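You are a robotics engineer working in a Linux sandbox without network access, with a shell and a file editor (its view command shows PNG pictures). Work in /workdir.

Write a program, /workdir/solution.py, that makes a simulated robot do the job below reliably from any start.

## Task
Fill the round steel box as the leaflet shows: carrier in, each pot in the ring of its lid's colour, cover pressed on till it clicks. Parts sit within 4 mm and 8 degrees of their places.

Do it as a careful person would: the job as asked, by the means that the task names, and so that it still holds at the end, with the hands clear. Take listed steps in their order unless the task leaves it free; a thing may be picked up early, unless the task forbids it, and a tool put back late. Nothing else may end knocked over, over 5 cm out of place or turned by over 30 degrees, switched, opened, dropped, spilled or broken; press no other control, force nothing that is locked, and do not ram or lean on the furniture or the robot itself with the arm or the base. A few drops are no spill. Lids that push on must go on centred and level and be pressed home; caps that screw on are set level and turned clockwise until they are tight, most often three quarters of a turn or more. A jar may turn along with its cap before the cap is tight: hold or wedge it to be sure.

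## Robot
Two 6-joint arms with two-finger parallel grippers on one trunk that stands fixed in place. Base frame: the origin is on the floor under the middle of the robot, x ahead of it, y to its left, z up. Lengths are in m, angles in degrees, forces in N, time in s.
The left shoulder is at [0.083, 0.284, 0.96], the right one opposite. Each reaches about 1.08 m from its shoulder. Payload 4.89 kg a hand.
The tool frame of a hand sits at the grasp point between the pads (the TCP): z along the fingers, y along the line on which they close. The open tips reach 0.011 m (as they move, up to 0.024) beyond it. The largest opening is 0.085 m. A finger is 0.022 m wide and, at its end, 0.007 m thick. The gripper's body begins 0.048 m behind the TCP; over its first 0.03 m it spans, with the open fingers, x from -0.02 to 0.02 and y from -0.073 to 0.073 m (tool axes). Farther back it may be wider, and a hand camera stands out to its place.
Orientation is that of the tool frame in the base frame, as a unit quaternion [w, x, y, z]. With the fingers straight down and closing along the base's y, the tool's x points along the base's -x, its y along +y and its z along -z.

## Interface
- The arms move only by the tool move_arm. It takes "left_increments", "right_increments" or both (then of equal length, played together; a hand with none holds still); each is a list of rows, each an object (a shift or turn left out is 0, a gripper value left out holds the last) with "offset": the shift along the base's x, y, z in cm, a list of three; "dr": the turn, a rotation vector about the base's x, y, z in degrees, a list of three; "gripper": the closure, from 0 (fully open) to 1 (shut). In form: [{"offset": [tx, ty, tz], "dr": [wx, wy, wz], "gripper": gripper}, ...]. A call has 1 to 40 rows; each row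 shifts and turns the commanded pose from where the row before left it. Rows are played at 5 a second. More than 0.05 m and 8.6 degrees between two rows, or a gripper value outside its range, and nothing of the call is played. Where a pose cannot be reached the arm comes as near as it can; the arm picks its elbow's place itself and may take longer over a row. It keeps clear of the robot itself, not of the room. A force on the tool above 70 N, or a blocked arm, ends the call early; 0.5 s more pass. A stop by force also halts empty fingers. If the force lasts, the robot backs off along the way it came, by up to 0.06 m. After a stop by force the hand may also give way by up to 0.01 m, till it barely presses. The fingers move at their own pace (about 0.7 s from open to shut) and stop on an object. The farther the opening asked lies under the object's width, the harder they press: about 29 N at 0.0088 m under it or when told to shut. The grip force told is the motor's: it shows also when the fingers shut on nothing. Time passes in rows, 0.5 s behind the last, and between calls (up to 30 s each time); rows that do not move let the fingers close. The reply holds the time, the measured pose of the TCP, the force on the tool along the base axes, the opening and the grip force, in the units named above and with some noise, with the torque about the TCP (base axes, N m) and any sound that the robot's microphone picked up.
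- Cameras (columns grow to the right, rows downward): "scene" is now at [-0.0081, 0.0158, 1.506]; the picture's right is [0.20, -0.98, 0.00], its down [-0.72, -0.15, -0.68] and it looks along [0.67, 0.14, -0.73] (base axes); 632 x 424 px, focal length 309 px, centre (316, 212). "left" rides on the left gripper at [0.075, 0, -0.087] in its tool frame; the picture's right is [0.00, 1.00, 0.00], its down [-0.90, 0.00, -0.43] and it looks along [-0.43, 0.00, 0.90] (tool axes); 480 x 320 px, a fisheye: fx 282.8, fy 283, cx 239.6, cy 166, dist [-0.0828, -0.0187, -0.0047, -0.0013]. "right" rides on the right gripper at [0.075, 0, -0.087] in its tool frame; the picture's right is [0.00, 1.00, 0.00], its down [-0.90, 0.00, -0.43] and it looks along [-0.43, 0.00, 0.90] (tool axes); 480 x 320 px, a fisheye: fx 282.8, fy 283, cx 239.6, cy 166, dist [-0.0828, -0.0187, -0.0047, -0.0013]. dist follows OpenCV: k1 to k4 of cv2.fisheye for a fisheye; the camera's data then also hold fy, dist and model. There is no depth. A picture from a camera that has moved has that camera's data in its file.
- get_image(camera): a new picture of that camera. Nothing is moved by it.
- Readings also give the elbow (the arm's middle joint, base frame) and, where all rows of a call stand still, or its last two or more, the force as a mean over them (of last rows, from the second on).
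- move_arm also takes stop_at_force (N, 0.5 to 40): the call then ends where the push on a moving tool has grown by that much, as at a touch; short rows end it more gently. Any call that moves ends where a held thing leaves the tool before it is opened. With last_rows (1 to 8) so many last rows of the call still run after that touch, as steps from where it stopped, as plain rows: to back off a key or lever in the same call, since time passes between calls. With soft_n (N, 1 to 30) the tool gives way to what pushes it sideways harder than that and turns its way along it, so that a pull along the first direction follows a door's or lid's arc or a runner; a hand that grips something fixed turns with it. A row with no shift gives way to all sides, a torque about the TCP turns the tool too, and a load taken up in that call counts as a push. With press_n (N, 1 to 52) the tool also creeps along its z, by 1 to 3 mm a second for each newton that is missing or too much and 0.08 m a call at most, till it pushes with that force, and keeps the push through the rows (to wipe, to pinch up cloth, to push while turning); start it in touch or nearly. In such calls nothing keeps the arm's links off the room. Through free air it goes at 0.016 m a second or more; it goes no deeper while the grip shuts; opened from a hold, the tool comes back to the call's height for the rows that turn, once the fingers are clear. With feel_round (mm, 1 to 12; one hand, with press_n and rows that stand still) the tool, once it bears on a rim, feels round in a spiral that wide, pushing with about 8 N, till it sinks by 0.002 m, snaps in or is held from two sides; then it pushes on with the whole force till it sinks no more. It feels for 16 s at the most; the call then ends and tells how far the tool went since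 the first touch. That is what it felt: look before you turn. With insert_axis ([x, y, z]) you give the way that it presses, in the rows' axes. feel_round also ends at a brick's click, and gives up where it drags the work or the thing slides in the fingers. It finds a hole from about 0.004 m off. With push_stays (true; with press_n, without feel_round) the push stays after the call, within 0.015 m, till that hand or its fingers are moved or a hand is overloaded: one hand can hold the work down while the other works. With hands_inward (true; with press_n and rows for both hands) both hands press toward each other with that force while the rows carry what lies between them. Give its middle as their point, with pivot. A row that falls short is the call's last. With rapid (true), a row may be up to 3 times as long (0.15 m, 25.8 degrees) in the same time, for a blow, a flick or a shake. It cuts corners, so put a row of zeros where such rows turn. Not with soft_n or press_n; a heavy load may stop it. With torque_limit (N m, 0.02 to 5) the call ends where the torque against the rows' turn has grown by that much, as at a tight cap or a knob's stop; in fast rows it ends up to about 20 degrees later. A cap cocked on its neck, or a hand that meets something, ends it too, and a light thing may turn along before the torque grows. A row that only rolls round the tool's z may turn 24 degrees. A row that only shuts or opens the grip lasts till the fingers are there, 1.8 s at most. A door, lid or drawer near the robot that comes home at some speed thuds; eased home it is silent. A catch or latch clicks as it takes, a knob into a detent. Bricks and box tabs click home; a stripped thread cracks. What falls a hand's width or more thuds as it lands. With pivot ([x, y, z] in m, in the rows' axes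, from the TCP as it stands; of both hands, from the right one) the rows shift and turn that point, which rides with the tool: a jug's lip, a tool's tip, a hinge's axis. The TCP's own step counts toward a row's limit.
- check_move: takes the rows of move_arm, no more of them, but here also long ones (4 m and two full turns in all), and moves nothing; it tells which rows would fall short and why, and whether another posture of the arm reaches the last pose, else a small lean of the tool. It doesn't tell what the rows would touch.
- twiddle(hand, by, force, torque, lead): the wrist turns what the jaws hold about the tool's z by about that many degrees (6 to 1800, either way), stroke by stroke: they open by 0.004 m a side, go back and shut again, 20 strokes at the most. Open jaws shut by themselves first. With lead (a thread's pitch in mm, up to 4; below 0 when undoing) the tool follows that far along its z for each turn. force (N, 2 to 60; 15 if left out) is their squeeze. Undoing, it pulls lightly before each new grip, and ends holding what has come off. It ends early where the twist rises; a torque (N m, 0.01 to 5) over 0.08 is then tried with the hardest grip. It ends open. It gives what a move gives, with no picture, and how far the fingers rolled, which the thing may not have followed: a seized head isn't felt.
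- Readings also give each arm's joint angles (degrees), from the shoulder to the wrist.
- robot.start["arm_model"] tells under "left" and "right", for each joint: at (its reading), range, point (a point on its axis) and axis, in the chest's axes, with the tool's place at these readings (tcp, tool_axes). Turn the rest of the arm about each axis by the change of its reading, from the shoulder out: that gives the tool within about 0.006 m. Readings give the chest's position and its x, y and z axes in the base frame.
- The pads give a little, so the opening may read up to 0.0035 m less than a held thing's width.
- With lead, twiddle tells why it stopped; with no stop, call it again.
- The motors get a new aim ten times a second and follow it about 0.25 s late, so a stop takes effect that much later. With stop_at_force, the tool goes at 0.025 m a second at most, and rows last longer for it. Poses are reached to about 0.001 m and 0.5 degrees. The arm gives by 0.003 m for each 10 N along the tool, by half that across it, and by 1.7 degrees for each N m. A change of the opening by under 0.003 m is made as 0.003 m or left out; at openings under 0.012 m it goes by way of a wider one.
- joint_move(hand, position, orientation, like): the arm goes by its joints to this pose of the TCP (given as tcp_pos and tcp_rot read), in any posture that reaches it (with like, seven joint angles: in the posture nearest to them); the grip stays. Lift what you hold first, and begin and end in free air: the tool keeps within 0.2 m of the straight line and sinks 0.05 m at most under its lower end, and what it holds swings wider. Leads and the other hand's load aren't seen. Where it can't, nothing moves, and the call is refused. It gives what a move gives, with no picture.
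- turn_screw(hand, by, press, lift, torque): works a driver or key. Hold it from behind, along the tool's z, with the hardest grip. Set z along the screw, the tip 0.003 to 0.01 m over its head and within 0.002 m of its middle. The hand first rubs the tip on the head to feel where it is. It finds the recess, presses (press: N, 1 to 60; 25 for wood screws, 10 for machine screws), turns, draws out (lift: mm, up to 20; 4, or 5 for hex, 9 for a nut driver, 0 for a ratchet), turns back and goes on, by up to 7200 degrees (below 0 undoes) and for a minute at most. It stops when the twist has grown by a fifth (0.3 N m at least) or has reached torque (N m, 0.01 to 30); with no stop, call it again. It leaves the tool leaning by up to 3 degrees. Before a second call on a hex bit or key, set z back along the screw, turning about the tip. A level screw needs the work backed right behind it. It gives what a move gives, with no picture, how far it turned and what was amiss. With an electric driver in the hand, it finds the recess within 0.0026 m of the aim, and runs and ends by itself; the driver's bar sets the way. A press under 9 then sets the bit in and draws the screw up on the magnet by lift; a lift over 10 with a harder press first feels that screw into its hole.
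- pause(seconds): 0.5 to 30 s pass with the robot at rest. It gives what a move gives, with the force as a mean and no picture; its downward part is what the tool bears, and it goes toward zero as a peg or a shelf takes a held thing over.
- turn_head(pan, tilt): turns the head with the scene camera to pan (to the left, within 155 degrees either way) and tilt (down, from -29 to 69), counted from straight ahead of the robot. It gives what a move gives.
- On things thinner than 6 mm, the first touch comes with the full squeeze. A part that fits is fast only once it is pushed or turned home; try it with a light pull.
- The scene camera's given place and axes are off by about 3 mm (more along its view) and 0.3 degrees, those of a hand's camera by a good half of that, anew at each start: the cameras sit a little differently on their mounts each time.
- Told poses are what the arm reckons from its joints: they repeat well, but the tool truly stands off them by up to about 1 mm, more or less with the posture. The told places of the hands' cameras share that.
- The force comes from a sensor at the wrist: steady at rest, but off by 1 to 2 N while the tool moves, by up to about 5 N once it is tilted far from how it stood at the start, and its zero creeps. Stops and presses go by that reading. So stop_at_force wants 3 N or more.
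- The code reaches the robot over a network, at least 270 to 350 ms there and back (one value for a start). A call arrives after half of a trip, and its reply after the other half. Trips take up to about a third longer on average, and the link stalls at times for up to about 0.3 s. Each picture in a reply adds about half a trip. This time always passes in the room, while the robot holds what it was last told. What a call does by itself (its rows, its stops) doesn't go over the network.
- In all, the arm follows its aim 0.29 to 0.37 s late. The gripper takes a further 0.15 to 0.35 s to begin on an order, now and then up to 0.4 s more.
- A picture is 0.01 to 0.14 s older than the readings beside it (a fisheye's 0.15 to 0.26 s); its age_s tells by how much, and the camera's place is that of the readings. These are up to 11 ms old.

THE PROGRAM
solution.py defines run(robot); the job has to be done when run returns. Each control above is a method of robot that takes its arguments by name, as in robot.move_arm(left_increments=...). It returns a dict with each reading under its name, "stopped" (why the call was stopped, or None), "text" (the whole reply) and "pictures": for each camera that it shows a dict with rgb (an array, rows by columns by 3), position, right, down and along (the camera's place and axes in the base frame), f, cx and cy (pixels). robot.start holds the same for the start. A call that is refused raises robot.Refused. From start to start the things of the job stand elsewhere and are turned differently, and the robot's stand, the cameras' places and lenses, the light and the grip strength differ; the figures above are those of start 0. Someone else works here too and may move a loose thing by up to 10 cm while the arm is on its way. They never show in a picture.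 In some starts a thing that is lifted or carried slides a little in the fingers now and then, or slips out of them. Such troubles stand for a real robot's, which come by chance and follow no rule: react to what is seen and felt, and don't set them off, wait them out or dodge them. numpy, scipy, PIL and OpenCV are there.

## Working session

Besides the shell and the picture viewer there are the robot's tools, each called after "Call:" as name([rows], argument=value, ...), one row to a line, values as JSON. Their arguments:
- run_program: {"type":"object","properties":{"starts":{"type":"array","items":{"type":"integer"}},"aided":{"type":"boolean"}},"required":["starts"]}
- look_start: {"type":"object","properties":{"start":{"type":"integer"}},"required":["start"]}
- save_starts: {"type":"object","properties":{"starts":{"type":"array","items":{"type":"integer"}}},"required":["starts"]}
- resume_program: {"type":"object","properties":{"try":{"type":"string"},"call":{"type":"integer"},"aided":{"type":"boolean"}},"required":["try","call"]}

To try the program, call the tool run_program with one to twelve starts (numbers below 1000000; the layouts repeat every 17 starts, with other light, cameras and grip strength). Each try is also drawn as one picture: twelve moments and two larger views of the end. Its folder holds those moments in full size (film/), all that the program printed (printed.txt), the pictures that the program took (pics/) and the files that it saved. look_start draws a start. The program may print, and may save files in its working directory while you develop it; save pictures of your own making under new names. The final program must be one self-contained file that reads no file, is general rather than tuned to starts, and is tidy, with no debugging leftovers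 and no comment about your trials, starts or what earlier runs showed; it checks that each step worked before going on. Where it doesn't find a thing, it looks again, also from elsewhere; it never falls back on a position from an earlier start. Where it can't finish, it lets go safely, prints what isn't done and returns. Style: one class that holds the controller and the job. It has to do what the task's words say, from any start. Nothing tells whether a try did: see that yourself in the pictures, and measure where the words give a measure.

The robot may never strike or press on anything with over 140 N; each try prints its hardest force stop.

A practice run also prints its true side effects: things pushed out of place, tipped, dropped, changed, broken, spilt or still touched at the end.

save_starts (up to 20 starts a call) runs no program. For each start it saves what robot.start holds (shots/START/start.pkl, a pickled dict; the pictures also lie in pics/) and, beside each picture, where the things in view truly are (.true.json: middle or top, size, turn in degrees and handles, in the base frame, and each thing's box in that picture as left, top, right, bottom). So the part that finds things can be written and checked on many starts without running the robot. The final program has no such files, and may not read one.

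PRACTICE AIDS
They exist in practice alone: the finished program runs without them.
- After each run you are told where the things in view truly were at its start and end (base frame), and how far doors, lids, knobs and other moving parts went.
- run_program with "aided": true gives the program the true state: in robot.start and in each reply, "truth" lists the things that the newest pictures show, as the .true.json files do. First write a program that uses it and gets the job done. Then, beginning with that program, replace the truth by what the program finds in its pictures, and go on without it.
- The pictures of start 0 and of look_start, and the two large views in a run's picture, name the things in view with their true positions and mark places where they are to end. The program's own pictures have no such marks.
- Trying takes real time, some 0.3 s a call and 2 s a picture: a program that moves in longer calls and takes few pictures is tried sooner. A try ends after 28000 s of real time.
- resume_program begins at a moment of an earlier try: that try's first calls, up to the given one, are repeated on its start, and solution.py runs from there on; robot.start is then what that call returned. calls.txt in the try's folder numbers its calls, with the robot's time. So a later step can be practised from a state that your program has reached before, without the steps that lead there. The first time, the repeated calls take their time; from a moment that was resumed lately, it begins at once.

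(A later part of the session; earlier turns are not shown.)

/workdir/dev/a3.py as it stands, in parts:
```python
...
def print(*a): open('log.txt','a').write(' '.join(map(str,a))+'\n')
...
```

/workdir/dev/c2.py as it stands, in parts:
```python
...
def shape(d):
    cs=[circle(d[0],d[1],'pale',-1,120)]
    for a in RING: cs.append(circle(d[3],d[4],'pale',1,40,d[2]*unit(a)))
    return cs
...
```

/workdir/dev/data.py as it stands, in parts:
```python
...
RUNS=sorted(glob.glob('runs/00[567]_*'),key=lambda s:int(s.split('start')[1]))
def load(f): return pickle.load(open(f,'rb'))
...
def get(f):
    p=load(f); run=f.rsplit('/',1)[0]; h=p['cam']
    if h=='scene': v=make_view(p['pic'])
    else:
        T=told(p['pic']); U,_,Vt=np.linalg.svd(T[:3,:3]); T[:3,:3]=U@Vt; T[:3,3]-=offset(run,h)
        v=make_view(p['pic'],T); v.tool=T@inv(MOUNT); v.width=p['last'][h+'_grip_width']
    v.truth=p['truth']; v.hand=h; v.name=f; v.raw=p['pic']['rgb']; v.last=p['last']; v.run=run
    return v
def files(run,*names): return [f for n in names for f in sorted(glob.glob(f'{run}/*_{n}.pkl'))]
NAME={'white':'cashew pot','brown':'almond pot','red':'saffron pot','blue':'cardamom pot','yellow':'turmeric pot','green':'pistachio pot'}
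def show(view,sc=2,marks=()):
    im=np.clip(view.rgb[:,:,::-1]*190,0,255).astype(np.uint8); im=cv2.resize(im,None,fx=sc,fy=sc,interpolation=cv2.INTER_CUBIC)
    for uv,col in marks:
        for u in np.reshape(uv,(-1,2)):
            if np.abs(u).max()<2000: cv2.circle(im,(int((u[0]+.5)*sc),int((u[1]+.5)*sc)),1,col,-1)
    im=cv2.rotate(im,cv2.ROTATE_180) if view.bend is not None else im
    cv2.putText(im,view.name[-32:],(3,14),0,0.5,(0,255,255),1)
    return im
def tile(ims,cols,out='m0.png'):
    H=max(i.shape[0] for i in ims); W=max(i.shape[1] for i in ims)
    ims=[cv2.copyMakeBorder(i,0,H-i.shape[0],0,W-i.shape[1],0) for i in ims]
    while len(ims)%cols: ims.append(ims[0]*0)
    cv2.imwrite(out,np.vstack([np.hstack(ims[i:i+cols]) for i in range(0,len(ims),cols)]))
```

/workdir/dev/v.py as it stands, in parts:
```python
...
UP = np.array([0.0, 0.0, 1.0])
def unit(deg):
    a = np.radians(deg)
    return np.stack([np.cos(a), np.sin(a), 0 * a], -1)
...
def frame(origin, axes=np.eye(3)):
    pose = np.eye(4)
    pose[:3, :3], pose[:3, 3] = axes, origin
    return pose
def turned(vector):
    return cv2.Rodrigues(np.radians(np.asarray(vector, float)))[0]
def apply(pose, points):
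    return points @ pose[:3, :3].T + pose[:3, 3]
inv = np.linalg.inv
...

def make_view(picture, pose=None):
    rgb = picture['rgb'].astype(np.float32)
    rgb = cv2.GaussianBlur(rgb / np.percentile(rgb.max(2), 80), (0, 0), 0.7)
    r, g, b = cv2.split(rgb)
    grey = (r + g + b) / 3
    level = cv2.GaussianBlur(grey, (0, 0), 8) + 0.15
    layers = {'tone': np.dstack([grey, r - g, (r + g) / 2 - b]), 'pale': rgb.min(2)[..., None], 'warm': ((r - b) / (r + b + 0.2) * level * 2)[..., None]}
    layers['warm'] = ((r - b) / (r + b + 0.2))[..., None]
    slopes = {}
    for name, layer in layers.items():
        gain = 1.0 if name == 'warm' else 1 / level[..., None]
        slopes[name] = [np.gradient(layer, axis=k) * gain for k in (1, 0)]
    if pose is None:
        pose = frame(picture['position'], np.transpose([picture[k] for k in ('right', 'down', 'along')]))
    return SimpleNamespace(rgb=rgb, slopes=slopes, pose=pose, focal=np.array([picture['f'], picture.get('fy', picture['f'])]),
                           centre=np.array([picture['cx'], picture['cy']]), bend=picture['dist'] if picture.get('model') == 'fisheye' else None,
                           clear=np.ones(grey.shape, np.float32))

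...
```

View /workdir/m0.png

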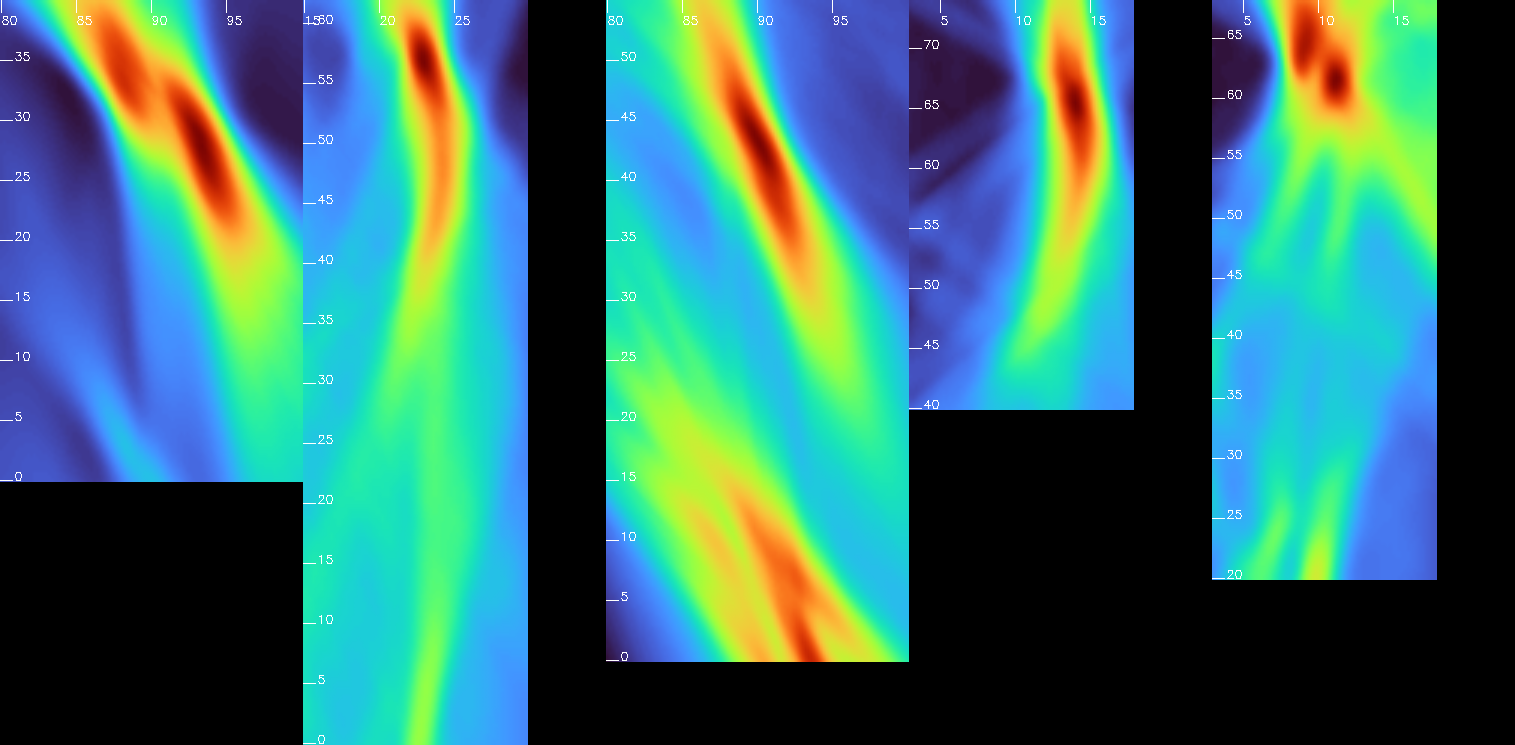

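```bash
cd /workdir && python - <<'E'
s=open('dev/v.py').read()
s=s[:s.index('def make_view')]+'''
RINGS = {'green': 150, 'white': 90, 'brown': 30, 'red': -30, 'blue': -90, 'yellow': -150}
PITCH, PLATE = 0.056, 0.0205

def make_view(picture, pose=None):
    rgb = picture['rgb'].astype(np.float32)
    rgb = cv2.GaussianBlur(rgb / np.percentile(rgb.max(2), 80), (0, 0), 0.7)
    r, g, b = cv2.split(rgb)
    grey = (r + g + b) / 3
    gain = 1 / (cv2.GaussianBlur(grey, (0, 0), 8)[..., None] + 0.15)
    layers = {'tone': (np.dstack([grey, r - g, (r + g) / 2 - b]), gain),
              'pale': (rgb.min(2, keepdims=True), gain),
              'light': (grey[..., None], gain),
              'warm': (((r - b) / (r + b + 0.2))[..., None], 2)}
    if pose is None:
        pose = frame(picture['position'], np.transpose([picture[k] for k in ('right', 'down', 'along')]))
    return SimpleNamespace(
        rgb=rgb, pose=pose, clear=np.pad(np.ones(np.subtract(grey.shape, 6), np.float32), 3),
        slopes={name: [np.gradient(layer, axis=k) * by for k in (1, 0)] for name, (layer, by) in layers.items()},
        focal=np.array([picture['f'], picture.get('fy', picture['f'])]),
        centre=np.array([picture['cx'], picture['cy']]),
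        bend=picture['dist'] if picture.get('model') == 'fisheye' else None)

def pixels(view, points):
    xy, z = points[..., :2], points[..., 2:]
    if view.bend is None:
        return view.centre + view.focal * xy / np.maximum(z, 1e-3)
    r = np.linalg.norm(xy, axis=-1, keepdims=True) + 1e-12
    angle = np.minimum(np.arctan2(r, z), 1.3)
    return view.centre + view.focal * xy / r * angle * np.polyval([*view.bend[::-1], 1], angle ** 2)

def project(view, points):
    return pixels(view, apply(inv(view.pose), points))

def sample(image, uv):
    flat = uv.reshape(-1, 2).astype(np.float32)
    grid = np.pad(flat, ((0, 256 - len(flat) % 256), (0, 0))).reshape(-1, 256, 2)
    out = cv2.remap(image, grid, None, cv2.INTER_LINEAR).reshape(grid.size // 2, -1)
    return out[:len(flat)].reshape(*uv.shape[:-1], out.shape[1])

def masked(view, solids):
    clear = view.clear.copy()
    for points in solids:
        uv = np.clip(project(view, points), -3000, 3000)
        cv2.fillConvexPoly(clear, cv2.convexHull(np.round(uv).astype(np.int32)), 0)
    return SimpleNamespace(**{**vars(view), 'clear': clear})

def drum(pose, radius, low, high):
    ring = radius * unit(np.arange(0, 360, 15))
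    return apply(pose, np.vstack([ring + low * UP, ring + high * UP]))

def fingers(tool, width):
    solids = []
    for side in (-1, 1):
        y, tip = width / 2, tip_length(width)
        pad = [(x, side * v, z) for x in (-0.012, 0.012) for v, z in ((y - 0.001, tip + 0.001), (y + 0.008, tip + 0.001), (y + 0.015, tip - 0.022), (y - 0.001, tip - 0.04))]
        link = [(x, side * v, z) for x in (-0.02, 0.02) for v, z in ((y + 0.003, tip - 0.04), (y + 0.034, tip - 0.036), (0.075, -0.05), (0.0, -0.07))]
        solids += [apply(tool, np.array(pad)), apply(tool, np.array(link))]
    return solids

def tip_length(width):
    return np.interp(width, [0.0, 0.025, 0.047, 0.06, 0.075, 0.085], [0.024, 0.0235, 0.0215, 0.019, 0.015, 0.011])

def arc(eye, radius, height, layer, sign, count, low=-np.inf, high=np.inf, centre=(0, 0, 0)):
    out = unit(np.arange(count) * 360 / count)
    points = centre + radius * out + height * UP
    facing = ((eye - points) * out).sum(1) / max(eye[2] - height, 1e-6)
    keep = (facing > low) & (facing < high)
    return SimpleNamespace(points=points[keep], out=out[keep], layer=layer, sign=sign)

def carrier_shape(eye, skip=('white',)):
    rings = [arc(eye, 0.0274, PLATE + 0.0002, 'pale', 1, 36, centre=PITCH * unit(angle)) for colour, angle in RINGS.items() if colour not in skip]
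    return [arc(eye, 0.0851, PLATE, 'pale', -1, 108, high=0.2)] + rings

def box_shape(eye):
    return [arc(eye, 0.0934, 0.0279, 'warm', 1, 120, low=-0.65), arc(eye, 0.0892, 0.034, 'warm', 1, 120, high=-0.65)]

def pot_shape(eye):
    return [arc(eye, 0.0231, 0.0568, 'tone', 1, 60, high=0.0), arc(eye, 0.0236, 0.044, 'tone', 1, 60, low=0.05)]

def cover_shape(eye):
    return [arc(eye, 0.014, 0.0655, 'light', 1, 48, high=0.1), arc(eye, 0.0902, 0.0429, 'tone', 1, 90, high=0.0),
            arc(eye, 0.0936, 0.0, 'tone', 1, 90)]

def response(layer, slope):
    return np.linalg.norm(slope, axis=-1) if layer == 'tone' else slope[..., 0]

def find_edges(view, relative, contour, reach):
    uv = pixels(view, apply(relative, contour.points))
    along = pixels(view, apply(relative, contour.points + 1e-4 * np.cross(UP, contour.out))) - uv
    normal = contour.sign * along[:, ::-1] * [-1, 1] / (np.linalg.norm(along, axis=1, keepdims=True) + 1e-12)
    seen = sample(view.clear, uv)[:, 0] > 0.99
    uv, normal = uv[seen], normal[seen]
    steps = np.arange(-reach - 0.5, reach + 0.51, 0.5)
    dx, dy = (sample(s, uv[:, None] + steps[:, None] * normal[:, None]) for s in view.slopes[contour.layer])
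    profile = response(contour.layer, dx * normal[:, None, :1] + dy * normal[:, None, 1:])
    a, b, c = profile[:, :-2], profile[:, 1:-1], profile[:, 2:]
    peaks = np.where((b >= a) & (b > c), b * (1 - 0.5 * (steps[1:-1] / reach) ** 2), 0)
    best = np.arange(len(uv)), peaks.argmax(1)
    a, b, c = a[best], b[best], c[best]
    shift = steps[1 + best[1]] + 0.25 * np.clip((a - c) / np.minimum(a - 2 * b + c, -1e-9), -1, 1)
    return contour.points[seen], uv + shift[:, None] * normal, normal, np.clip(peaks[best] / 0.04, 0, 1)

def refine(views, shape, pose, spread, reaches=(5, 3, 2, 2), pivot=0.0):
    spread = np.pad(np.array(spread, float), (0, 12 - len(spread)))
    free = np.flatnonzero(spread)
    about = apply(pose, pivot * UP)
    def poses(x):
        q = np.zeros(12)
        q[free] = x * spread[free]
        return frame(about + q[:3], turned(q[3:6])) @ frame(-about) @ pose, frame(q[6:9], turned(q[9:]))
    def relatives(x):
        thing, mount = poses(x)
        return [inv(view.pose @ mount) @ thing for view in views]
    def misses(x):
        return np.concatenate([((pixels(view, apply(relative, points)) - uv) * normal).sum(1)
                               for view, relative, (points, uv, normal, _) in zip(views, relatives(x), edges)])
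    x = np.zeros(len(free))
    for reach in reaches:
        edges = [[np.concatenate(column) for column in zip(*[find_edges(view, relative, contour, reach) for contour in shape(inv(relative)[:3, 3])])]
                 for view, relative in zip(views, relatives(x))]
        strength = np.concatenate([e[3] for e in edges])
        miss = misses(x)
        slope = np.array([misses(x + 1e-3 * e) - miss for e in np.eye(len(x))]).T / 1e-3
        step = np.zeros(len(x))
        for scale in (reach / 2, reach / 3, reach / 4, reach / 4):
            weight = strength / (1 + ((miss + slope @ step) / scale) ** 2) ** 2
            step = -np.linalg.solve(slope.T * weight @ slope + np.eye(len(x)), slope.T @ (weight * miss) + x)
        x += step
    hits = strength * (np.abs(misses(x)) < 0.9)
    thing, mount = poses(x)
    return SimpleNamespace(pose=thing, mount=mount, share=hits.sum() / max(len(hits), 1), count=len(hits))

def votes(view, shape, pose, half, step):
    contours = [c for c in shape(apply(inv(pose), view.pose[:3, 3])) if len(c.points)]
    n = int(half / step)
    score = seen = 0
    for contour in contours:
        shifts = np.round(contour.points[:, :2] / step).astype(int)
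        m = np.abs(shifts).max()
        line = np.arange(-n - m, n + m + 1) * step
        uv = project(view, apply(pose, np.dstack([*np.meshgrid(line, line), np.full((len(line),) * 2, contour.points[0, 2])])))
        dx, dy = (sample(s, uv) for s in view.slopes[contour.layer])
        clear = sample(view.clear, uv)[..., 0]
        slopes = []
        for axis in (1, 0):
            d = np.gradient(uv, axis=axis).astype(np.float32)
            slopes.append((dx * d[..., :1] + dy * d[..., 1:]) * (clear / (np.linalg.norm(d, axis=-1) + 1e-6))[..., None])
        for (i, j), (c, s, _) in zip(shifts + m, (contour.out * contour.sign).astype(np.float32)):
            w = np.s_[j:j + 2 * n + 1, i:i + 2 * n + 1]
            across = response(contour.layer, c * slopes[0][w] + s * slopes[1][w])
            along = np.abs(response(contour.layer, c * slopes[1][w] - s * slopes[0][w]))
            score = score + np.clip((across - along) / 0.05, 0, 1)
            seen = seen + clear[w]
    return score / np.maximum(seen, 0.5 * sum(len(c.points) for c in contours))
'''
open('dev/v.py','w').write(s)
E
cat >> dev/data.py <<'E'
def truepose(v,name):
    t=v.truth[name]; c=np.array(t['centre'],float)
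    h={'pot carrier':0.032,'round steel box':0.017,'clear cover':0.0345}.get(name,0.029)
    z=c[2]-h
    for k in (0.74,0.744,0.7435):
        if abs(z-k)<0.0011: z=k; break
    return frame([c[0],c[1],z],turned([0,0,t['yaw']]))
import os
CAL=load('dev/cal.pkl') if os.path.exists('dev/cal.pkl') else {}
def cget(f):
    v=get(f)
    if v.hand=='scene': return v
    v.pose=v.pose@CAL.get((v.run,v.hand),np.eye(4)); v.cal=(v.run,v.hand) in CAL
    return masked(v,fingers(v.tool,v.width))
def overlay(v,shape,pose,col=(255,0,255)):
    eye=apply(inv(pose),v.pose[:3,3]); uv=project(v,apply(pose,np.vstack([c.points for c in shape(eye)])))
    return uv[sample(v.clear,uv)[:,0]>.99],col
E
cat > dev/c4.py <<'E'
from data import *
import data,time
C=load('dev/cal8.pkl')
for run in RUNS:
    vs=[masked(v,fingers(v.tool,v.width)) for v in map(get,files(run,'survey0','survey1','box_view','carrier_hover','carrier_at')) if v.hand=='left']
    t0=time.time()
    r=refine(vs,carrier_shape,truepose(vs[0],'pot carrier'),[2e-5,2e-5,1e-5,0,0,1]+[.004]*3+[.1]*3,(8,6,5,3,2,2))
    print(run[-7:],r.mount[:3,3]*1000,Rotation.from_matrix(r.mount[:3,:3]).as_rotvec(True),round(r.share,2),r.count,round(time.time()-t0,2))
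    C[run,'left']=r.mount
for k in C:
    if '008' in k[0]: print(k,C[k][:3,3]*1000)
pickle.dump(C,open('dev/cal.pkl','wb')); data.CAL.update(C)
ims=[]
for f in files('runs/007_start8','survey0','carrier_hover','carrier_held','green_hover','green_held','green_left'):
    v=cget(f); v.rgb=v.rgb*1.0; v.rgb[v.clear<.5]+=[0,0.25,0]; ims.append(show(v,1.2))
tile(ims,3)
E
python dev/c4.py
```

```text
_start0 [0.78 0.37 2.9 ] [-0.17  0.19  0.06] 0.91 1047 0.11
_start1 [-2.63  0.18 -2.37] [-0.06  0.14  0.  ] 0.94 1209 0.1
_start2 [-0.02  1.52  2.9 ] [-0.01  0.07 -0.11] 0.92 1150 0.1
_start3 [1.07 0.54 2.69] [-0.17 -0.08  0.01] 0.94 1143 0.09
_start4 [-0.65 -1.21  3.02] [-0.21 -0.03  0.09] 0.88 1179 0.08
_start5 [-0.29  0.03 -0.01] [-0.12 -0.02 -0.1 ] 0.95 1024 0.08
_start6 [0.28 1.96 0.79] [-0.04  0.15 -0.15] 0.94 1136 0.08
_start7 [ 0.92  0.3  -0.1 ] [ 0.04 -0.03 -0.08] 0.92 1227 0.08
_start8 [ 2.39  0.92 -0.21] [-0.   -0.03  0.04] 0.9 1069 0.08
_start9 [ 0.29  1.36 -5.66] [ 0.02 -0.11 -0.15] 0.94 1163 0.09
start10 [1.82 0.78 1.33] [-0.04  0.13  0.13] 0.85 1210 0.09
start11 [-0.48  0.11 -2.2 ] [-0.21  0.09  0.14] 0.93 1158 0.09
start12 [-0.35 -0.69  0.06] [-0.17  0.09 -0.06] 0.93 1103 0.08
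start13 [-0.99 -1.37 -3.54] [ 0.1  -0.1   0.08] 0.88 1204 0.09
start14 [0.83 1.17 4.61] [-0.01  0.11  0.07] 0.9 1154 0.09
start15 [-1.52 -0.44  0.34] [ 0.03 -0.1  -0.01] 0.85 1171 0.08
start16 [ 0.29 -0.47  3.61] [-0.11  0.2  -0.02] 0.9 1189 0.1
('runs/008_start1', 'left') [-2.07 -0.24 -2.15]
('runs/008_start1', 'right') [-2.06  0.16  0.33]
('runs/008_start2', 'left') [0.72 1.3  3.01]
('runs/008_start2', 'right') [ 0.7   0.67 -3.26]
('runs/008_start9', 'left') [-0.13  1.4  -5.42]
('runs/008_start9', 'right') [-0.95  0.24  0.12]
```

View /workdir/m0.png

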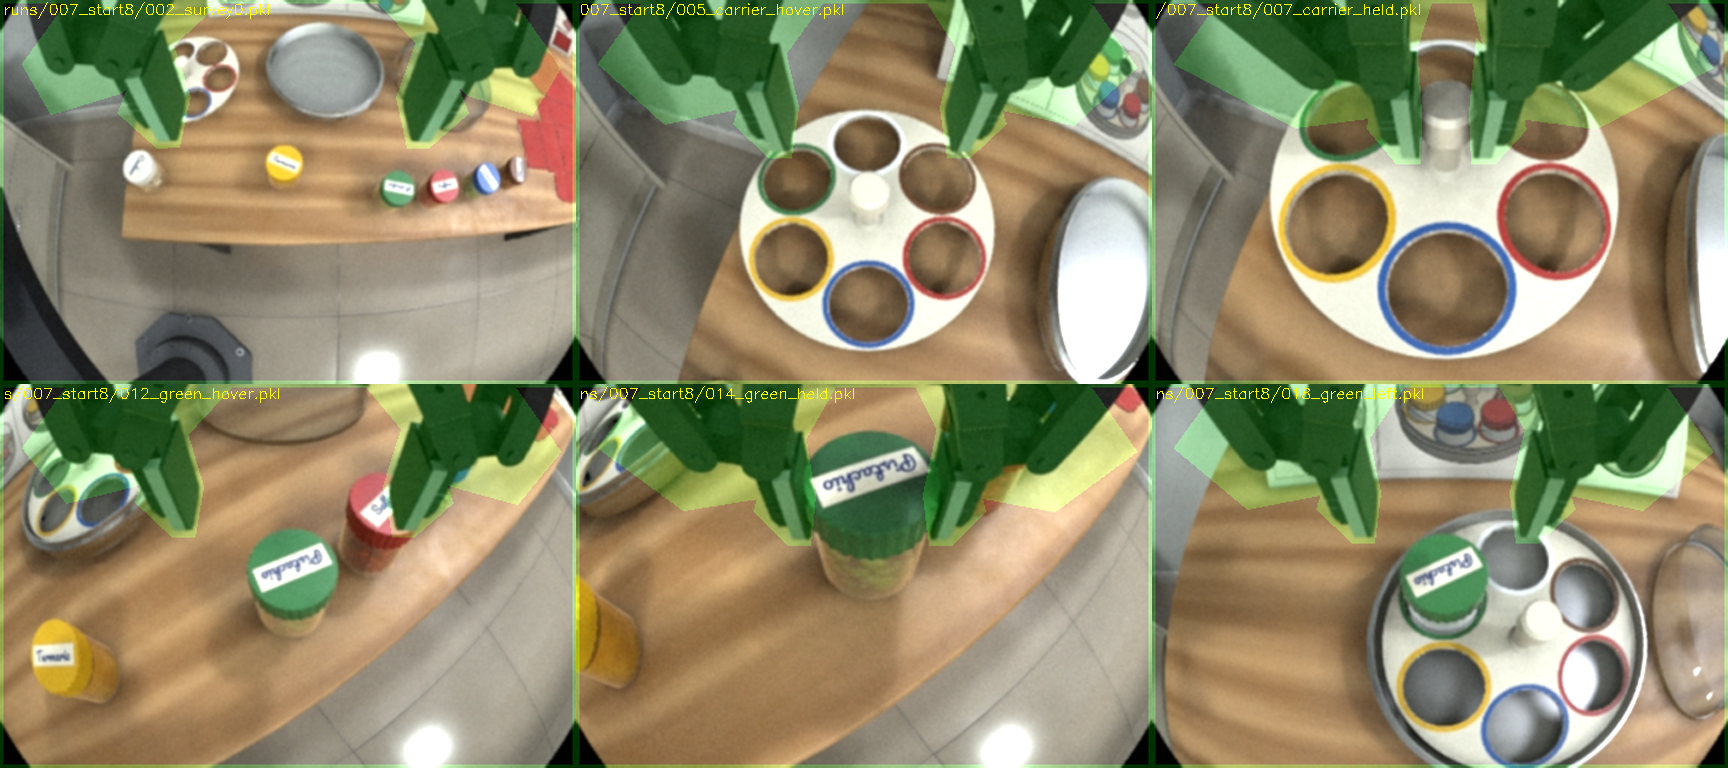

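```bash
cd /workdir && python - <<'E'
s=open('dev/v.py').read()
a=s.index('def fingers'); b=s.index('def tip_length')
s=s[:a]+'''def fingers(tool, width, holding=False):
    y, tip = width / 2, tip_length(width)
    pad = [(y, tip + 0.001), (y + 0.008, tip + 0.001), (y + 0.015, tip - 0.022), (y, tip - 0.04)]
    link = [(y + 0.002, tip - 0.04), (y + 0.024, tip - 0.038), (0.052 + 0.4 * y, -0.06), (0.012, -0.06)]
    return [apply(tool, np.array([(x, side * v, z) for v, z in corners for x in (0.002 if holding else -depth, depth)]))
            for side in (-1, 1) for corners, depth in ((pad, 0.012), (link, 0.016))]

'''+s[b:]
open('dev/v.py','w').write(s)
s=open('dev/data.py').read()
s=s.replace("return masked(v,fingers(v.tool,v.width))","return masked(v,fingers(v.tool,v.width,v.last[v.hand+'_grip_force']>5))")
open('dev/data.py','w').write(s)
E
cat > dev/c5.py <<'E'
from data import *
import collections,re
rng=np.random.default_rng(0)
R=collections.defaultdict(list); bad=[]
def test(key,v,shape,name,spread,pivot=0,solids=()):
    if not v.cal: return
    if v.truth[name]['tilt']>2: return
    T=truepose(v,name); S=frame(rng.normal(0,0.0007,3)*[1,1,spread[2]>0])@T
    v=masked(v,solids)
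    r=refine([v],shape,S,spread,pivot=pivot)
    d=r.pose[:3,3]-T[:3,3]; x=v.tool[:3,0]*[1,1,0]; x/=np.linalg.norm(x)
    ax=np.array([x,np.cross(UP,x),UP]); tl=np.degrees(ax[:2]@r.pose[:3,2])
    e=np.r_[ax@d*1000,tl,r.share,r.count]; R[key].append(e)
    if np.abs(e[:2]).max()>1.6 or r.share<0.4: bad.append((key,v.name,e))
XY=[.01,.01,0]; FULL=[.01,.01,.01,2,2,0]
for run in RUNS:
    if run.endswith('start10'): continue
    for f in files(run,'box_view'): test('box',cget(f),box_shape,'round steel box',XY)
    for t in ('hover','at'):
        for f in files(run,'carrier_'+t): test('carrier_'+t,cget(f),carrier_shape,'pot carrier',XY+[0,0,5])
        if not run.endswith('t0'):
            for f in files(run,'cover_'+t): test('cover_'+t,cget(f),cover_shape,'clear cover',XY)
        for c in NAME:
            for f in files(run,c+'_'+t): test('pot_'+t,cget(f),pot_shape,NAME[c],XY)
    for t in ('held','over'):
        for f in files(run,'carrier_'+t): test('carrier_'+t,cget(f),carrier_shape,'pot carrier',FULL[:5]+[5],0.06)
        if not run.endswith('t0'):
            for f in files(run,'cover_'+t): test('cover_'+t,cget(f),cover_shape,'clear cover',FULL,0.06)
    for t in ('held','over','low'):
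        for c in NAME:
            for f in files(run,c+'_'+t):
                v=cget(f)
                if v.width<0.04: continue
                test('pot_'+t,v,pot_shape,NAME[c],FULL,0.05); test('pot3_'+t,v,pot_shape,NAME[c],[.01]*3)
    for f in files(run,'carrier_left','yellow_left','yellow_low'): test('box2',cget(f),box_shape,'round steel box',XY)
for k,e in R.items(): e=np.array(e); print(f'{k:14s}',len(e),'mean',e.mean(0),'sd',e.std(0)[:6],'minshare',e[:,5].min().round(2))
print(len(bad)); 
for b in bad[:12]: print(b)
E
time python dev/c5.py
```

```text
box            16 mean [  0.21   0.39   0.     0.     0.     0.97 118.25] sd [0.38 0.51 0.   0.   0.   0.06] minshare 0.79
carrier_hover  16 mean [  0.04   0.07   0.     0.     0.     1.   268.94] sd [0.1 0.1 0.  0.  0.  0. ] minshare 0.99
pot_hover      91 mean [ 0.05  0.27  0.    0.    0.    0.94 57.05] sd [0.51 0.49 0.   0.   0.   0.05] minshare 0.76
carrier_at     16 mean [ -0.03  -0.04   0.     0.     0.     1.   256.12] sd [0.06 0.04 0.   0.   0.   0.01] minshare 0.98
pot_at         90 mean [-0.02  0.16  0.    0.    0.    0.72 57.79] sd [0.55 0.5  0.   0.   0.   0.09] minshare 0.51
carrier_held   16 mean [  0.13   0.15  -0.02  -0.     0.03   0.99 221.75] sd [0.29 0.34 0.07 0.05 0.05 0.  ] minshare 0.98
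carrier_over   16 mean [ -0.06   0.2   -0.06  -0.08   0.01   0.97 221.81] sd [0.5  0.34 0.36 0.2  0.18 0.01] minshare 0.95
pot_held       89 mean [-0.7   0.13  0.28  1.33  0.    0.86 50.67] sd [0.6  0.45 0.41 0.41 0.31 0.07] minshare 0.53
pot3_held      89 mean [ 0.75  0.07  0.8   0.    0.    0.78 50.31] sd [0.72 0.54 0.68 0.   0.   0.09] minshare 0.27
pot_over       86 mean [-0.68  0.04  0.12  1.24  0.05  0.82 50.81] sd [0.62 0.53 0.6  0.49 0.34 0.1 ] minshare 0.38
pot3_over      86 mean [ 0.84  0.13  0.74  0.    0.    0.77 50.42] sd [0.65 0.56 0.56 0.   0.   0.06] minshare 0.61
pot_low        86 mean [-0.53  0.08  0.24  1.12  0.04  0.8  50.8 ] sd [0.62 0.5  0.52 0.44 0.36 0.11] minshare 0.29
pot3_low       86 mean [ 0.74  0.14  0.68  0.    0.    0.74 50.45] sd [0.6  0.52 0.6  0.   0.   0.1 ] minshare 0.35
box2           48 mean [  0.35   0.2    0.     0.     0.     0.79 101.06] sd [0.39 0.46 0.   0.   0.   0.16] minshare 0.55
cover_hover    10 mean [  0.31   0.65   0.     0.     0.     0.89 177.5 ] sd [0.65 0.9  0.   0.   0.   0.06] minshare 0.78
cover_at       10 mean [  0.14   0.21   0.     0.     0.     0.84 159.8 ] sd [0.57 0.84 0.   0.   0.   0.18] minshare 0.36
cover_held     10 mean [  0.04   0.32   0.35   0.1    0.32   0.85 151.8 ] sd [0.62 0.62 0.6  0.46 0.59 0.13] minshare 0.66
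cover_over     10 mean [ -0.17  -0.07  -0.12  -0.15   0.25   0.62 152.4 ] sd [0.75 0.4  0.71 0.93 0.41 0.04] minshare 0.55
42
('pot3_held', 'runs/005_start0/025_white_held.pkl', array([ 1.64,  0.06,  1.66,  0.  ,  0.  ,  0.75, 53.  ]))
('pot3_over', 'runs/005_start0/018_green_over.pkl', array([ 2.7 , -0.21,  2.35,  0.  ,  0.  ,  0.68, 53.  ]))
('pot_over', 'runs/006_start1/016_green_over.pkl', array([-1.62, -0.09, -0.34,  1.63,  0.47,  0.89, 53.  ]))
('pot_held', 'runs/006_start2/035_red_held.pkl', array([-1.86,  0.57, -0.14,  1.95, -0.13,  0.87, 55.  ]))
('pot_held', 'runs/006_start4/035_red_held.pkl', array([-1.88,  0.61,  0.01,  1.88, -0.55,  0.87, 52.  ]))
('pot_over', 'runs/006_start4/044_blue_over.pkl', array([-1.83, -0.33,  0.23,  1.64, -0.21,  0.88, 52.  ]))
('pot_held', 'runs/006_start5/028_brown_held.pkl', array([-1.75, -0.15, -0.48,  0.67, -0.02,  0.84, 50.  ]))
('pot_over', 'runs/006_start5/016_green_over.pkl', array([-1.9 ,  0.41, -0.35,  1.69, -0.19,  0.85, 52.  ]))
('pot3_low', 'runs/006_start5/038_red_low.pkl', array([ 1.68, -0.79,  0.02,  0.  ,  0.  ,  0.35, 53.  ]))
('pot_at', 'runs/006_start6/013_green_at.pkl', array([ 2.05,  1.52,  0.  ,  0.  ,  0.  ,  0.8 , 10.  ]))
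('pot_over', 'runs/006_start6/032_brown_over.pkl', array([-0.06, -1.79, -1.06,  0.24,  0.4 ,  0.42, 51.  ]))
('pot_over', 'runs/006_start6/018_green_over.pkl', array([-0.47, -1.18, -1.65,  0.25,  0.29,  0.38, 52.  ]))
real	0m23.328s
user	0m21.903s
sys	0m0.707s
```

```bash
cd /workdir && cat > dev/c6.py <<'E'
from data import *
ims=[]
def sh(eye): return pot_shape(eye)+[arc(eye,0.0225,0.001,'tone',1,60,low=0.1),arc(eye,0.0215,0.058,'tone',1,60,low=0.1)]
for run,c,t in [(2,'red','over'),(4,'blue','over'),(5,'brown','over'),(6,'brown','over'),(8,'white','over'),(13,'yellow','over'),(4,'white','low'),(5,'red','low'),(14,'green','low'),(11,'white','held'),(12,'brown','held'),(16,'yellow','low')]:
    v=cget(files(RUNS[run],c+'_'+t)[0]); T=truepose(v,NAME[c])
    im=show(v,3,[overlay(v,sh,T)]); ims.append(im[60:660,520:940].copy())
tile(ims,6)
E
python dev/c6.py; python -c "
import cv2; im=cv2.imread('/workdir/m0.png'); cv2.imwrite('/workdir/m0.png',cv2.resize(im,None,fx=.8,fy=.8,interpolation=cv2.INTER_AREA))"
```

```text
(no output)
```

View /workdir/m0.png

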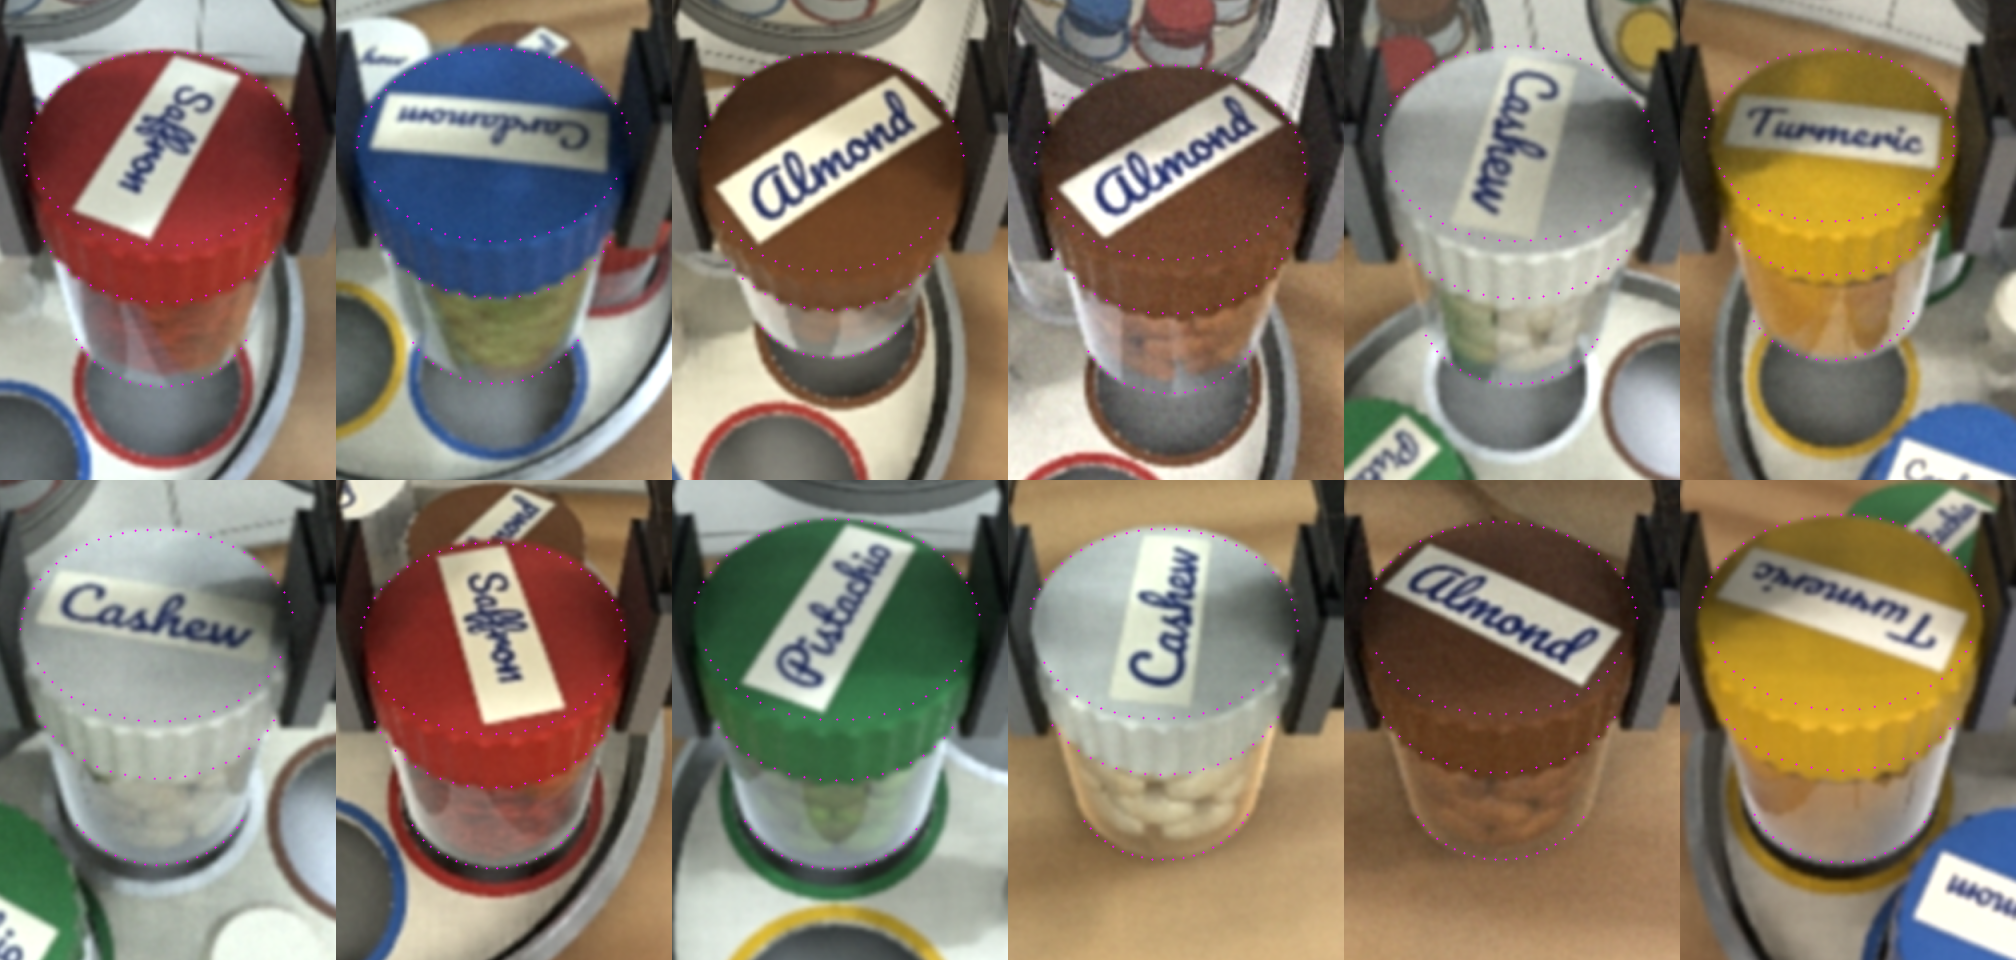

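```bash
cd /workdir && cat > dev/c7.py <<'E'
from data import *
import collections
C={'pot':[(0.0231,0.0568,'tone',1,60,-9,0.0),(0.0236,0.044,'tone',1,60,0.05,9),(0.0225,0.001,'tone',1,60,0.1,9)],
 'box':[(0.0934,0.0279,'warm',1,120,-0.65,9),(0.0892,0.034,'warm',1,120,-9,-0.65),(0.0934,0.0279,'tone',1,120,-0.65,9),(0.0882,0.0333,'tone',1,120,-9,9)],
 'cover':[(0.014,0.0655,'light',1,48,-9,0.1),(0.014,0.0655,'light',1,48,0.1,0.4),(0.0902,0.0429,'tone',1,90,-9,0),(0.0902,0.0429,'light',1,90,-9,0),(0.0902,0.0429,'warm',1,90,-9,0),(0.0936,0,'tone',1,90,0,9),(0.0936,0,'light',1,90,0,9),(0.0936,0,'warm',1,90,0,9),
   (0.0926,0.0069,'light',1,90,-9,0),(0.0926,0.0069,'warm',1,90,-9,0),(0.0904,0,'light',-1,90,-9,0),(0.0904,0,'warm',-1,90,-9,0)]}
V=collections.defaultdict(list)
for run in RUNS[1:]:
    if run.endswith('start10'): continue
    for c in NAME:
        for f in files(run,*[c+'_'+t for t in('hover','over','low')]): V['pot'].append((f,NAME[c]))
    for f in files(run,'box_view','carrier_left','survey0','survey1'): V['box'].append((f,'round steel box'))
    for f in files(run,'cover_hover','cover_at','cover_lifted','survey1'): V['cover'].append((f,'clear cover'))
for run in sorted(glob.glob('runs/008_*')):
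    for f in files(run,'vbox'): V['box'].append((f,'round steel box'))
    for f in files(run,'vcover'): V['cover'].append((f,'clear cover'))
for kind in C:
    rows=collections.defaultdict(list)
    for f,name in V[kind]:
        v=cget(f)
        if not v.cal or v.truth[name]['tilt']>0.5: continue
        T=inv(v.pose)@truepose(v,name); eye=inv(T)[:3,3]
        for i,(r,z,layer,sg,n,lo,hi) in enumerate(C[kind]):
            c=arc(eye,r,z,layer,sg,n,lo,hi)
            if not len(c.points): continue
            P,uv,nn,w=find_edges(v,T,c,3)
            if not len(P): continue
            m=lambda Q:((pixels(v,apply(T,Q))-uv)*nn).sum(1)
            o=P*[1,1,0]/r
            rows[i].append(np.c_[m(P),m(P+1e-3*o)-m(P),m(P+1e-3*UP)-m(P),w])
    for i,A in rows.items():
        A=np.vstack(A); x=np.zeros(2)
        for it in range(20):
            w=A[:,3]/(1+((A[:,0]+A[:,1:3]@x)/0.8)**2)**2
            x=-np.linalg.solve(A[:,1:3].T*w@A[:,1:3]+np.eye(2),A[:,1:3].T@(w*A[:,0]))
        e=A[:,0]+A[:,1:3]@x
        print(kind,C[kind][i],'->',np.array(C[kind][i][:2])*1e3+x,'w',A[:,3].mean().round(2),'hit',(A[:,3]*(abs(e)<0.9)).mean().round(2),len(A))
E
time python dev/c7.py
```

```text
pot (0.0231, 0.0568, 'tone', 1, 60, -9, 0.0) -> [22.87 57.27] w 0.98 hit 0.64 7998
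pot (0.0236, 0.044, 'tone', 1, 60, 0.05, 9) -> [23.1  41.76] w 0.95 hit 0.6 4811
pot (0.0225, 0.001, 'tone', 1, 60, 0.1, 9) -> [22.49  0.78] w 0.91 hit 0.64 4448
box (0.0934, 0.0279, 'warm', 1, 120, -0.65, 9) -> [94.28 26.29] w 1.0 hit 0.76 7803
box (0.0892, 0.034, 'warm', 1, 120, -9, -0.65) -> [90.41 32.89] w 0.97 hit 0.87 3062
box (0.0934, 0.0279, 'tone', 1, 120, -0.65, 9) -> [93.76 26.24] w 1.0 hit 0.8 7803
box (0.0882, 0.0333, 'tone', 1, 120, -9, 9) -> [88.   34.04] w 0.98 hit 0.65 10958
cover (0.014, 0.0655, 'light', 1, 48, -9, 0.1) -> [13.84 66.19] w 0.96 hit 0.62 2122
cover (0.014, 0.0655, 'light', 1, 48, 0.1, 0.4) -> [14.14 65.03] w 0.73 hit 0.39 342
cover (0.0902, 0.0429, 'tone', 1, 90, -9, 0) -> [90.08 43.2 ] w 0.98 hit 0.7 3922
cover (0.0902, 0.0429, 'light', 1, 90, -9, 0) -> [90.08 43.45] w 0.86 hit 0.59 3922
cover (0.0902, 0.0429, 'warm', 1, 90, -9, 0) -> [89.71 41.91] w 0.74 hit 0.42 3922
cover (0.0936, 0, 'tone', 1, 90, 0, 9) -> [94.22 -1.05] w 0.97 hit 0.89 579
cover (0.0936, 0, 'light', 1, 90, 0, 9) -> [94.24 -1.06] w 0.95 hit 0.88 579
cover (0.0936, 0, 'warm', 1, 90, 0, 9) -> [91.36  1.82] w 0.74 hit 0.62 579
cover (0.0926, 0.0069, 'light', 1, 90, -9, 0) -> [94.14  5.41] w 0.68 hit 0.43 4039
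cover (0.0926, 0.0069, 'warm', 1, 90, -9, 0) -> [92.93  6.04] w 0.83 hit 0.51 4039
cover (0.0904, 0, 'light', -1, 90, -9, 0) -> [89.07  3.19] w 0.76 hit 0.28 4116
cover (0.0904, 0, 'warm', -1, 90, -9, 0) -> [90.37 -0.3 ] w 0.88 hit 0.63 4116
real	0m12.607s
user	0m12.312s
sys	0m0.383s
```

```bash
cd /workdir && python - <<'E'
s=open('dev/v.py').read()
a=s.index('def box_shape'); b=s.index('def response')
s=s[:a]+'''def box_shape(eye):
    return [arc(eye, 0.0942, 0.0264, 'warm', 1, 120, low=-0.6), arc(eye, 0.0904, 0.033, 'warm', 1, 120, high=-0.6),
            arc(eye, 0.088, 0.034, 'tone', 1, 60)]

def pot_shape(eye):
    return [arc(eye, 0.0229, 0.0573, 'tone', 1, 72, high=0.0), arc(eye, 0.0231, 0.0418, 'tone', 1, 60, low=0.05),
            arc(eye, 0.0225, 0.0008, 'tone', 1, 48, low=0.1)]

def cover_shape(eye):
    return [arc(eye, 0.0139, 0.066, 'light', 1, 48, high=0.1), arc(eye, 0.0901, 0.0432, 'tone', 1, 90, high=0.0),
            arc(eye, 0.0938, 0.0, 'tone', 1, 90, low=0.0), arc(eye, 0.0904, 0.0, 'warm', -1, 90, high=0.0),
            arc(eye, 0.0929, 0.006, 'warm', 1, 60, high=0.0)]

'''+s[b:]
open('dev/v.py','w').write(s)
E
sed -i "s/for f in files(run,'cover_'+t): test('cover_'+t,cget(f),cover_shape,'clear cover',FULL,0.06)/for f in files(run,'cover_'+t,*(['cover_lifted','cover_low'] if t=='over' else [])): test(f.split('_',2)[2][:-4],cget(f),cover_shape,'clear cover',FULL,0.06)/" dev/c5.py; python dev/c5.py
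```

```text
box            16 mean [ -0.25   0.26   0.     0.     0.     0.94 177.31] sd [0.35 0.51 0.   0.   0.   0.03] minshare 0.88
carrier_hover  16 mean [  0.04   0.07   0.     0.     0.     1.   268.94] sd [0.1 0.1 0.  0.  0.  0. ] minshare 0.99
pot_hover      91 mean [ 0.08  0.27  0.    0.    0.    0.93 78.13] sd [0.47 0.48 0.   0.   0.   0.06] minshare 0.74
carrier_at     16 mean [ -0.03  -0.04   0.     0.     0.     1.   256.12] sd [0.06 0.04 0.   0.   0.   0.01] minshare 0.98
pot_at         90 mean [ 0.04  0.15  0.    0.    0.    0.85 80.38] sd [0.45 0.48 0.   0.   0.   0.07] minshare 0.66
carrier_held   16 mean [  0.13   0.15  -0.02  -0.     0.03   0.99 221.75] sd [0.29 0.34 0.07 0.05 0.05 0.  ] minshare 0.98
carrier_over   16 mean [ -0.06   0.2   -0.06  -0.08   0.01   0.97 221.81] sd [0.5  0.34 0.36 0.2  0.18 0.01] minshare 0.95
pot_held       89 mean [-0.15  0.1  -0.11  0.11  0.06  0.82 75.01] sd [0.54 0.41 0.33 0.42 0.31 0.06] minshare 0.63
pot3_held      89 mean [-0.11  0.17 -0.16  0.    0.    0.82 75.1 ] sd [0.53 0.47 0.43 0.   0.   0.08] minshare 0.38
pot_over       86 mean [-0.31  0.13 -0.24  0.32 -0.    0.83 75.19] sd [0.84 0.54 0.43 0.73 0.41 0.05] minshare 0.72
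pot3_over      86 mean [-0.05  0.12 -0.21  0.    0.    0.81 75.26] sd [0.44 0.53 0.37 0.   0.   0.06] minshare 0.69
pot_low        86 mean [ 0.18  0.16 -0.03 -0.06 -0.03  0.85 75.1 ] sd [0.65 0.51 0.54 0.46 0.3  0.08] minshare 0.54
pot3_low       86 mean [ 0.16  0.15 -0.01  0.    0.    0.85 74.85] sd [0.58 0.51 0.6  0.   0.   0.08] minshare 0.53
box2           48 mean [ -0.27   0.34   0.     0.     0.     0.75 151.69] sd [0.33 0.52 0.   0.   0.   0.14] minshare 0.51
cover_hover    10 mean [  0.27   0.62   0.     0.     0.     0.92 223.8 ] sd [0.61 0.92 0.   0.   0.   0.03] minshare 0.87
cover_at       10 mean [  0.34   0.47   0.     0.     0.     0.8  203.3 ] sd [0.54 0.82 0.   0.   0.   0.05] minshare 0.71
cover_held     10 mean [  0.13   0.68   0.49   0.06  -0.02   0.8  192.9 ] sd [0.5  0.9  0.28 0.08 0.11 0.05] minshare 0.72
cover_over     10 mean [  0.26   0.01   0.44  -0.23   0.17   0.81 192.9 ] sd [0.58 0.36 0.29 0.55 0.19 0.05] minshare 0.71
cover_lifted   10 mean [  0.22   0.64   0.33  -0.05  -0.05   0.77 193.2 ] sd [0.53 0.89 0.29 0.14 0.07 0.04] minshare 0.72
cover_low      10 mean [  0.17   0.09   0.56  -0.19   0.1    0.79 192.8 ] sd [0.6  0.53 0.45 0.57 0.19 0.11] minshare 0.61
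22
('pot_held', 'runs/006_start3/049_yellow_held.pkl', array([-1.86, -0.14, -0.79,  1.57, -0.18,  0.78, 77.  ]))
('pot_over', 'runs/006_start5/051_yellow_over.pkl', array([-2.08,  0.37, -0.25,  1.65, -1.07,  0.88, 75.  ]))
('pot3_low', 'runs/006_start5/024_white_low.pkl', array([ 4.01,  0.24,  4.15,  0.  ,  0.  ,  0.53, 70.  ]))
('pot_over', 'runs/007_start7/057_yellow_over.pkl', array([-2.38,  0.58, -0.55,  1.98,  0.25,  0.84, 77.  ]))
('cover_hover', 'runs/007_start8/054_cover_hover.pkl', array([  0.28,   1.68,   0.  ,   0.  ,   0.  ,   0.91, 230.  ]))
('pot_held', 'runs/007_start9/049_yellow_held.pkl', array([-1.9 ,  0.16, -0.51,  2.03, -0.66,  0.88, 76.  ]))
('pot_over', 'runs/007_start9/051_yellow_over.pkl', array([-1.78,  0.16, -0.58,  1.28, -0.61,  0.84, 77.  ]))
('pot_low', 'runs/007_start11/024_white_low.pkl', array([ 4.8 ,  0.5 ,  2.27, -1.05, -0.31,  0.54, 70.  ]))
('pot_over', 'runs/007_start12/037_red_over.pkl', array([-3.29, -0.26, -1.01,  3.34, -0.73,  0.84, 76.  ]))
('cover_hover', 'runs/007_start13/054_cover_hover.pkl', array([  1.74,   1.94,   0.  ,   0.  ,   0.  ,   0.93, 233.  ]))
('cover_held', 'runs/007_start13/056_cover_held.pkl', array([  0.8 ,   2.07,   0.78,   0.07,  -0.24,   0.82, 189.  ]))
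('cover_lifted', 'runs/007_start13/057_cover_lifted.pkl', array([  1.21,   2.06,   0.17,  -0.27,  -0.16,   0.8 , 189.  ]))
```

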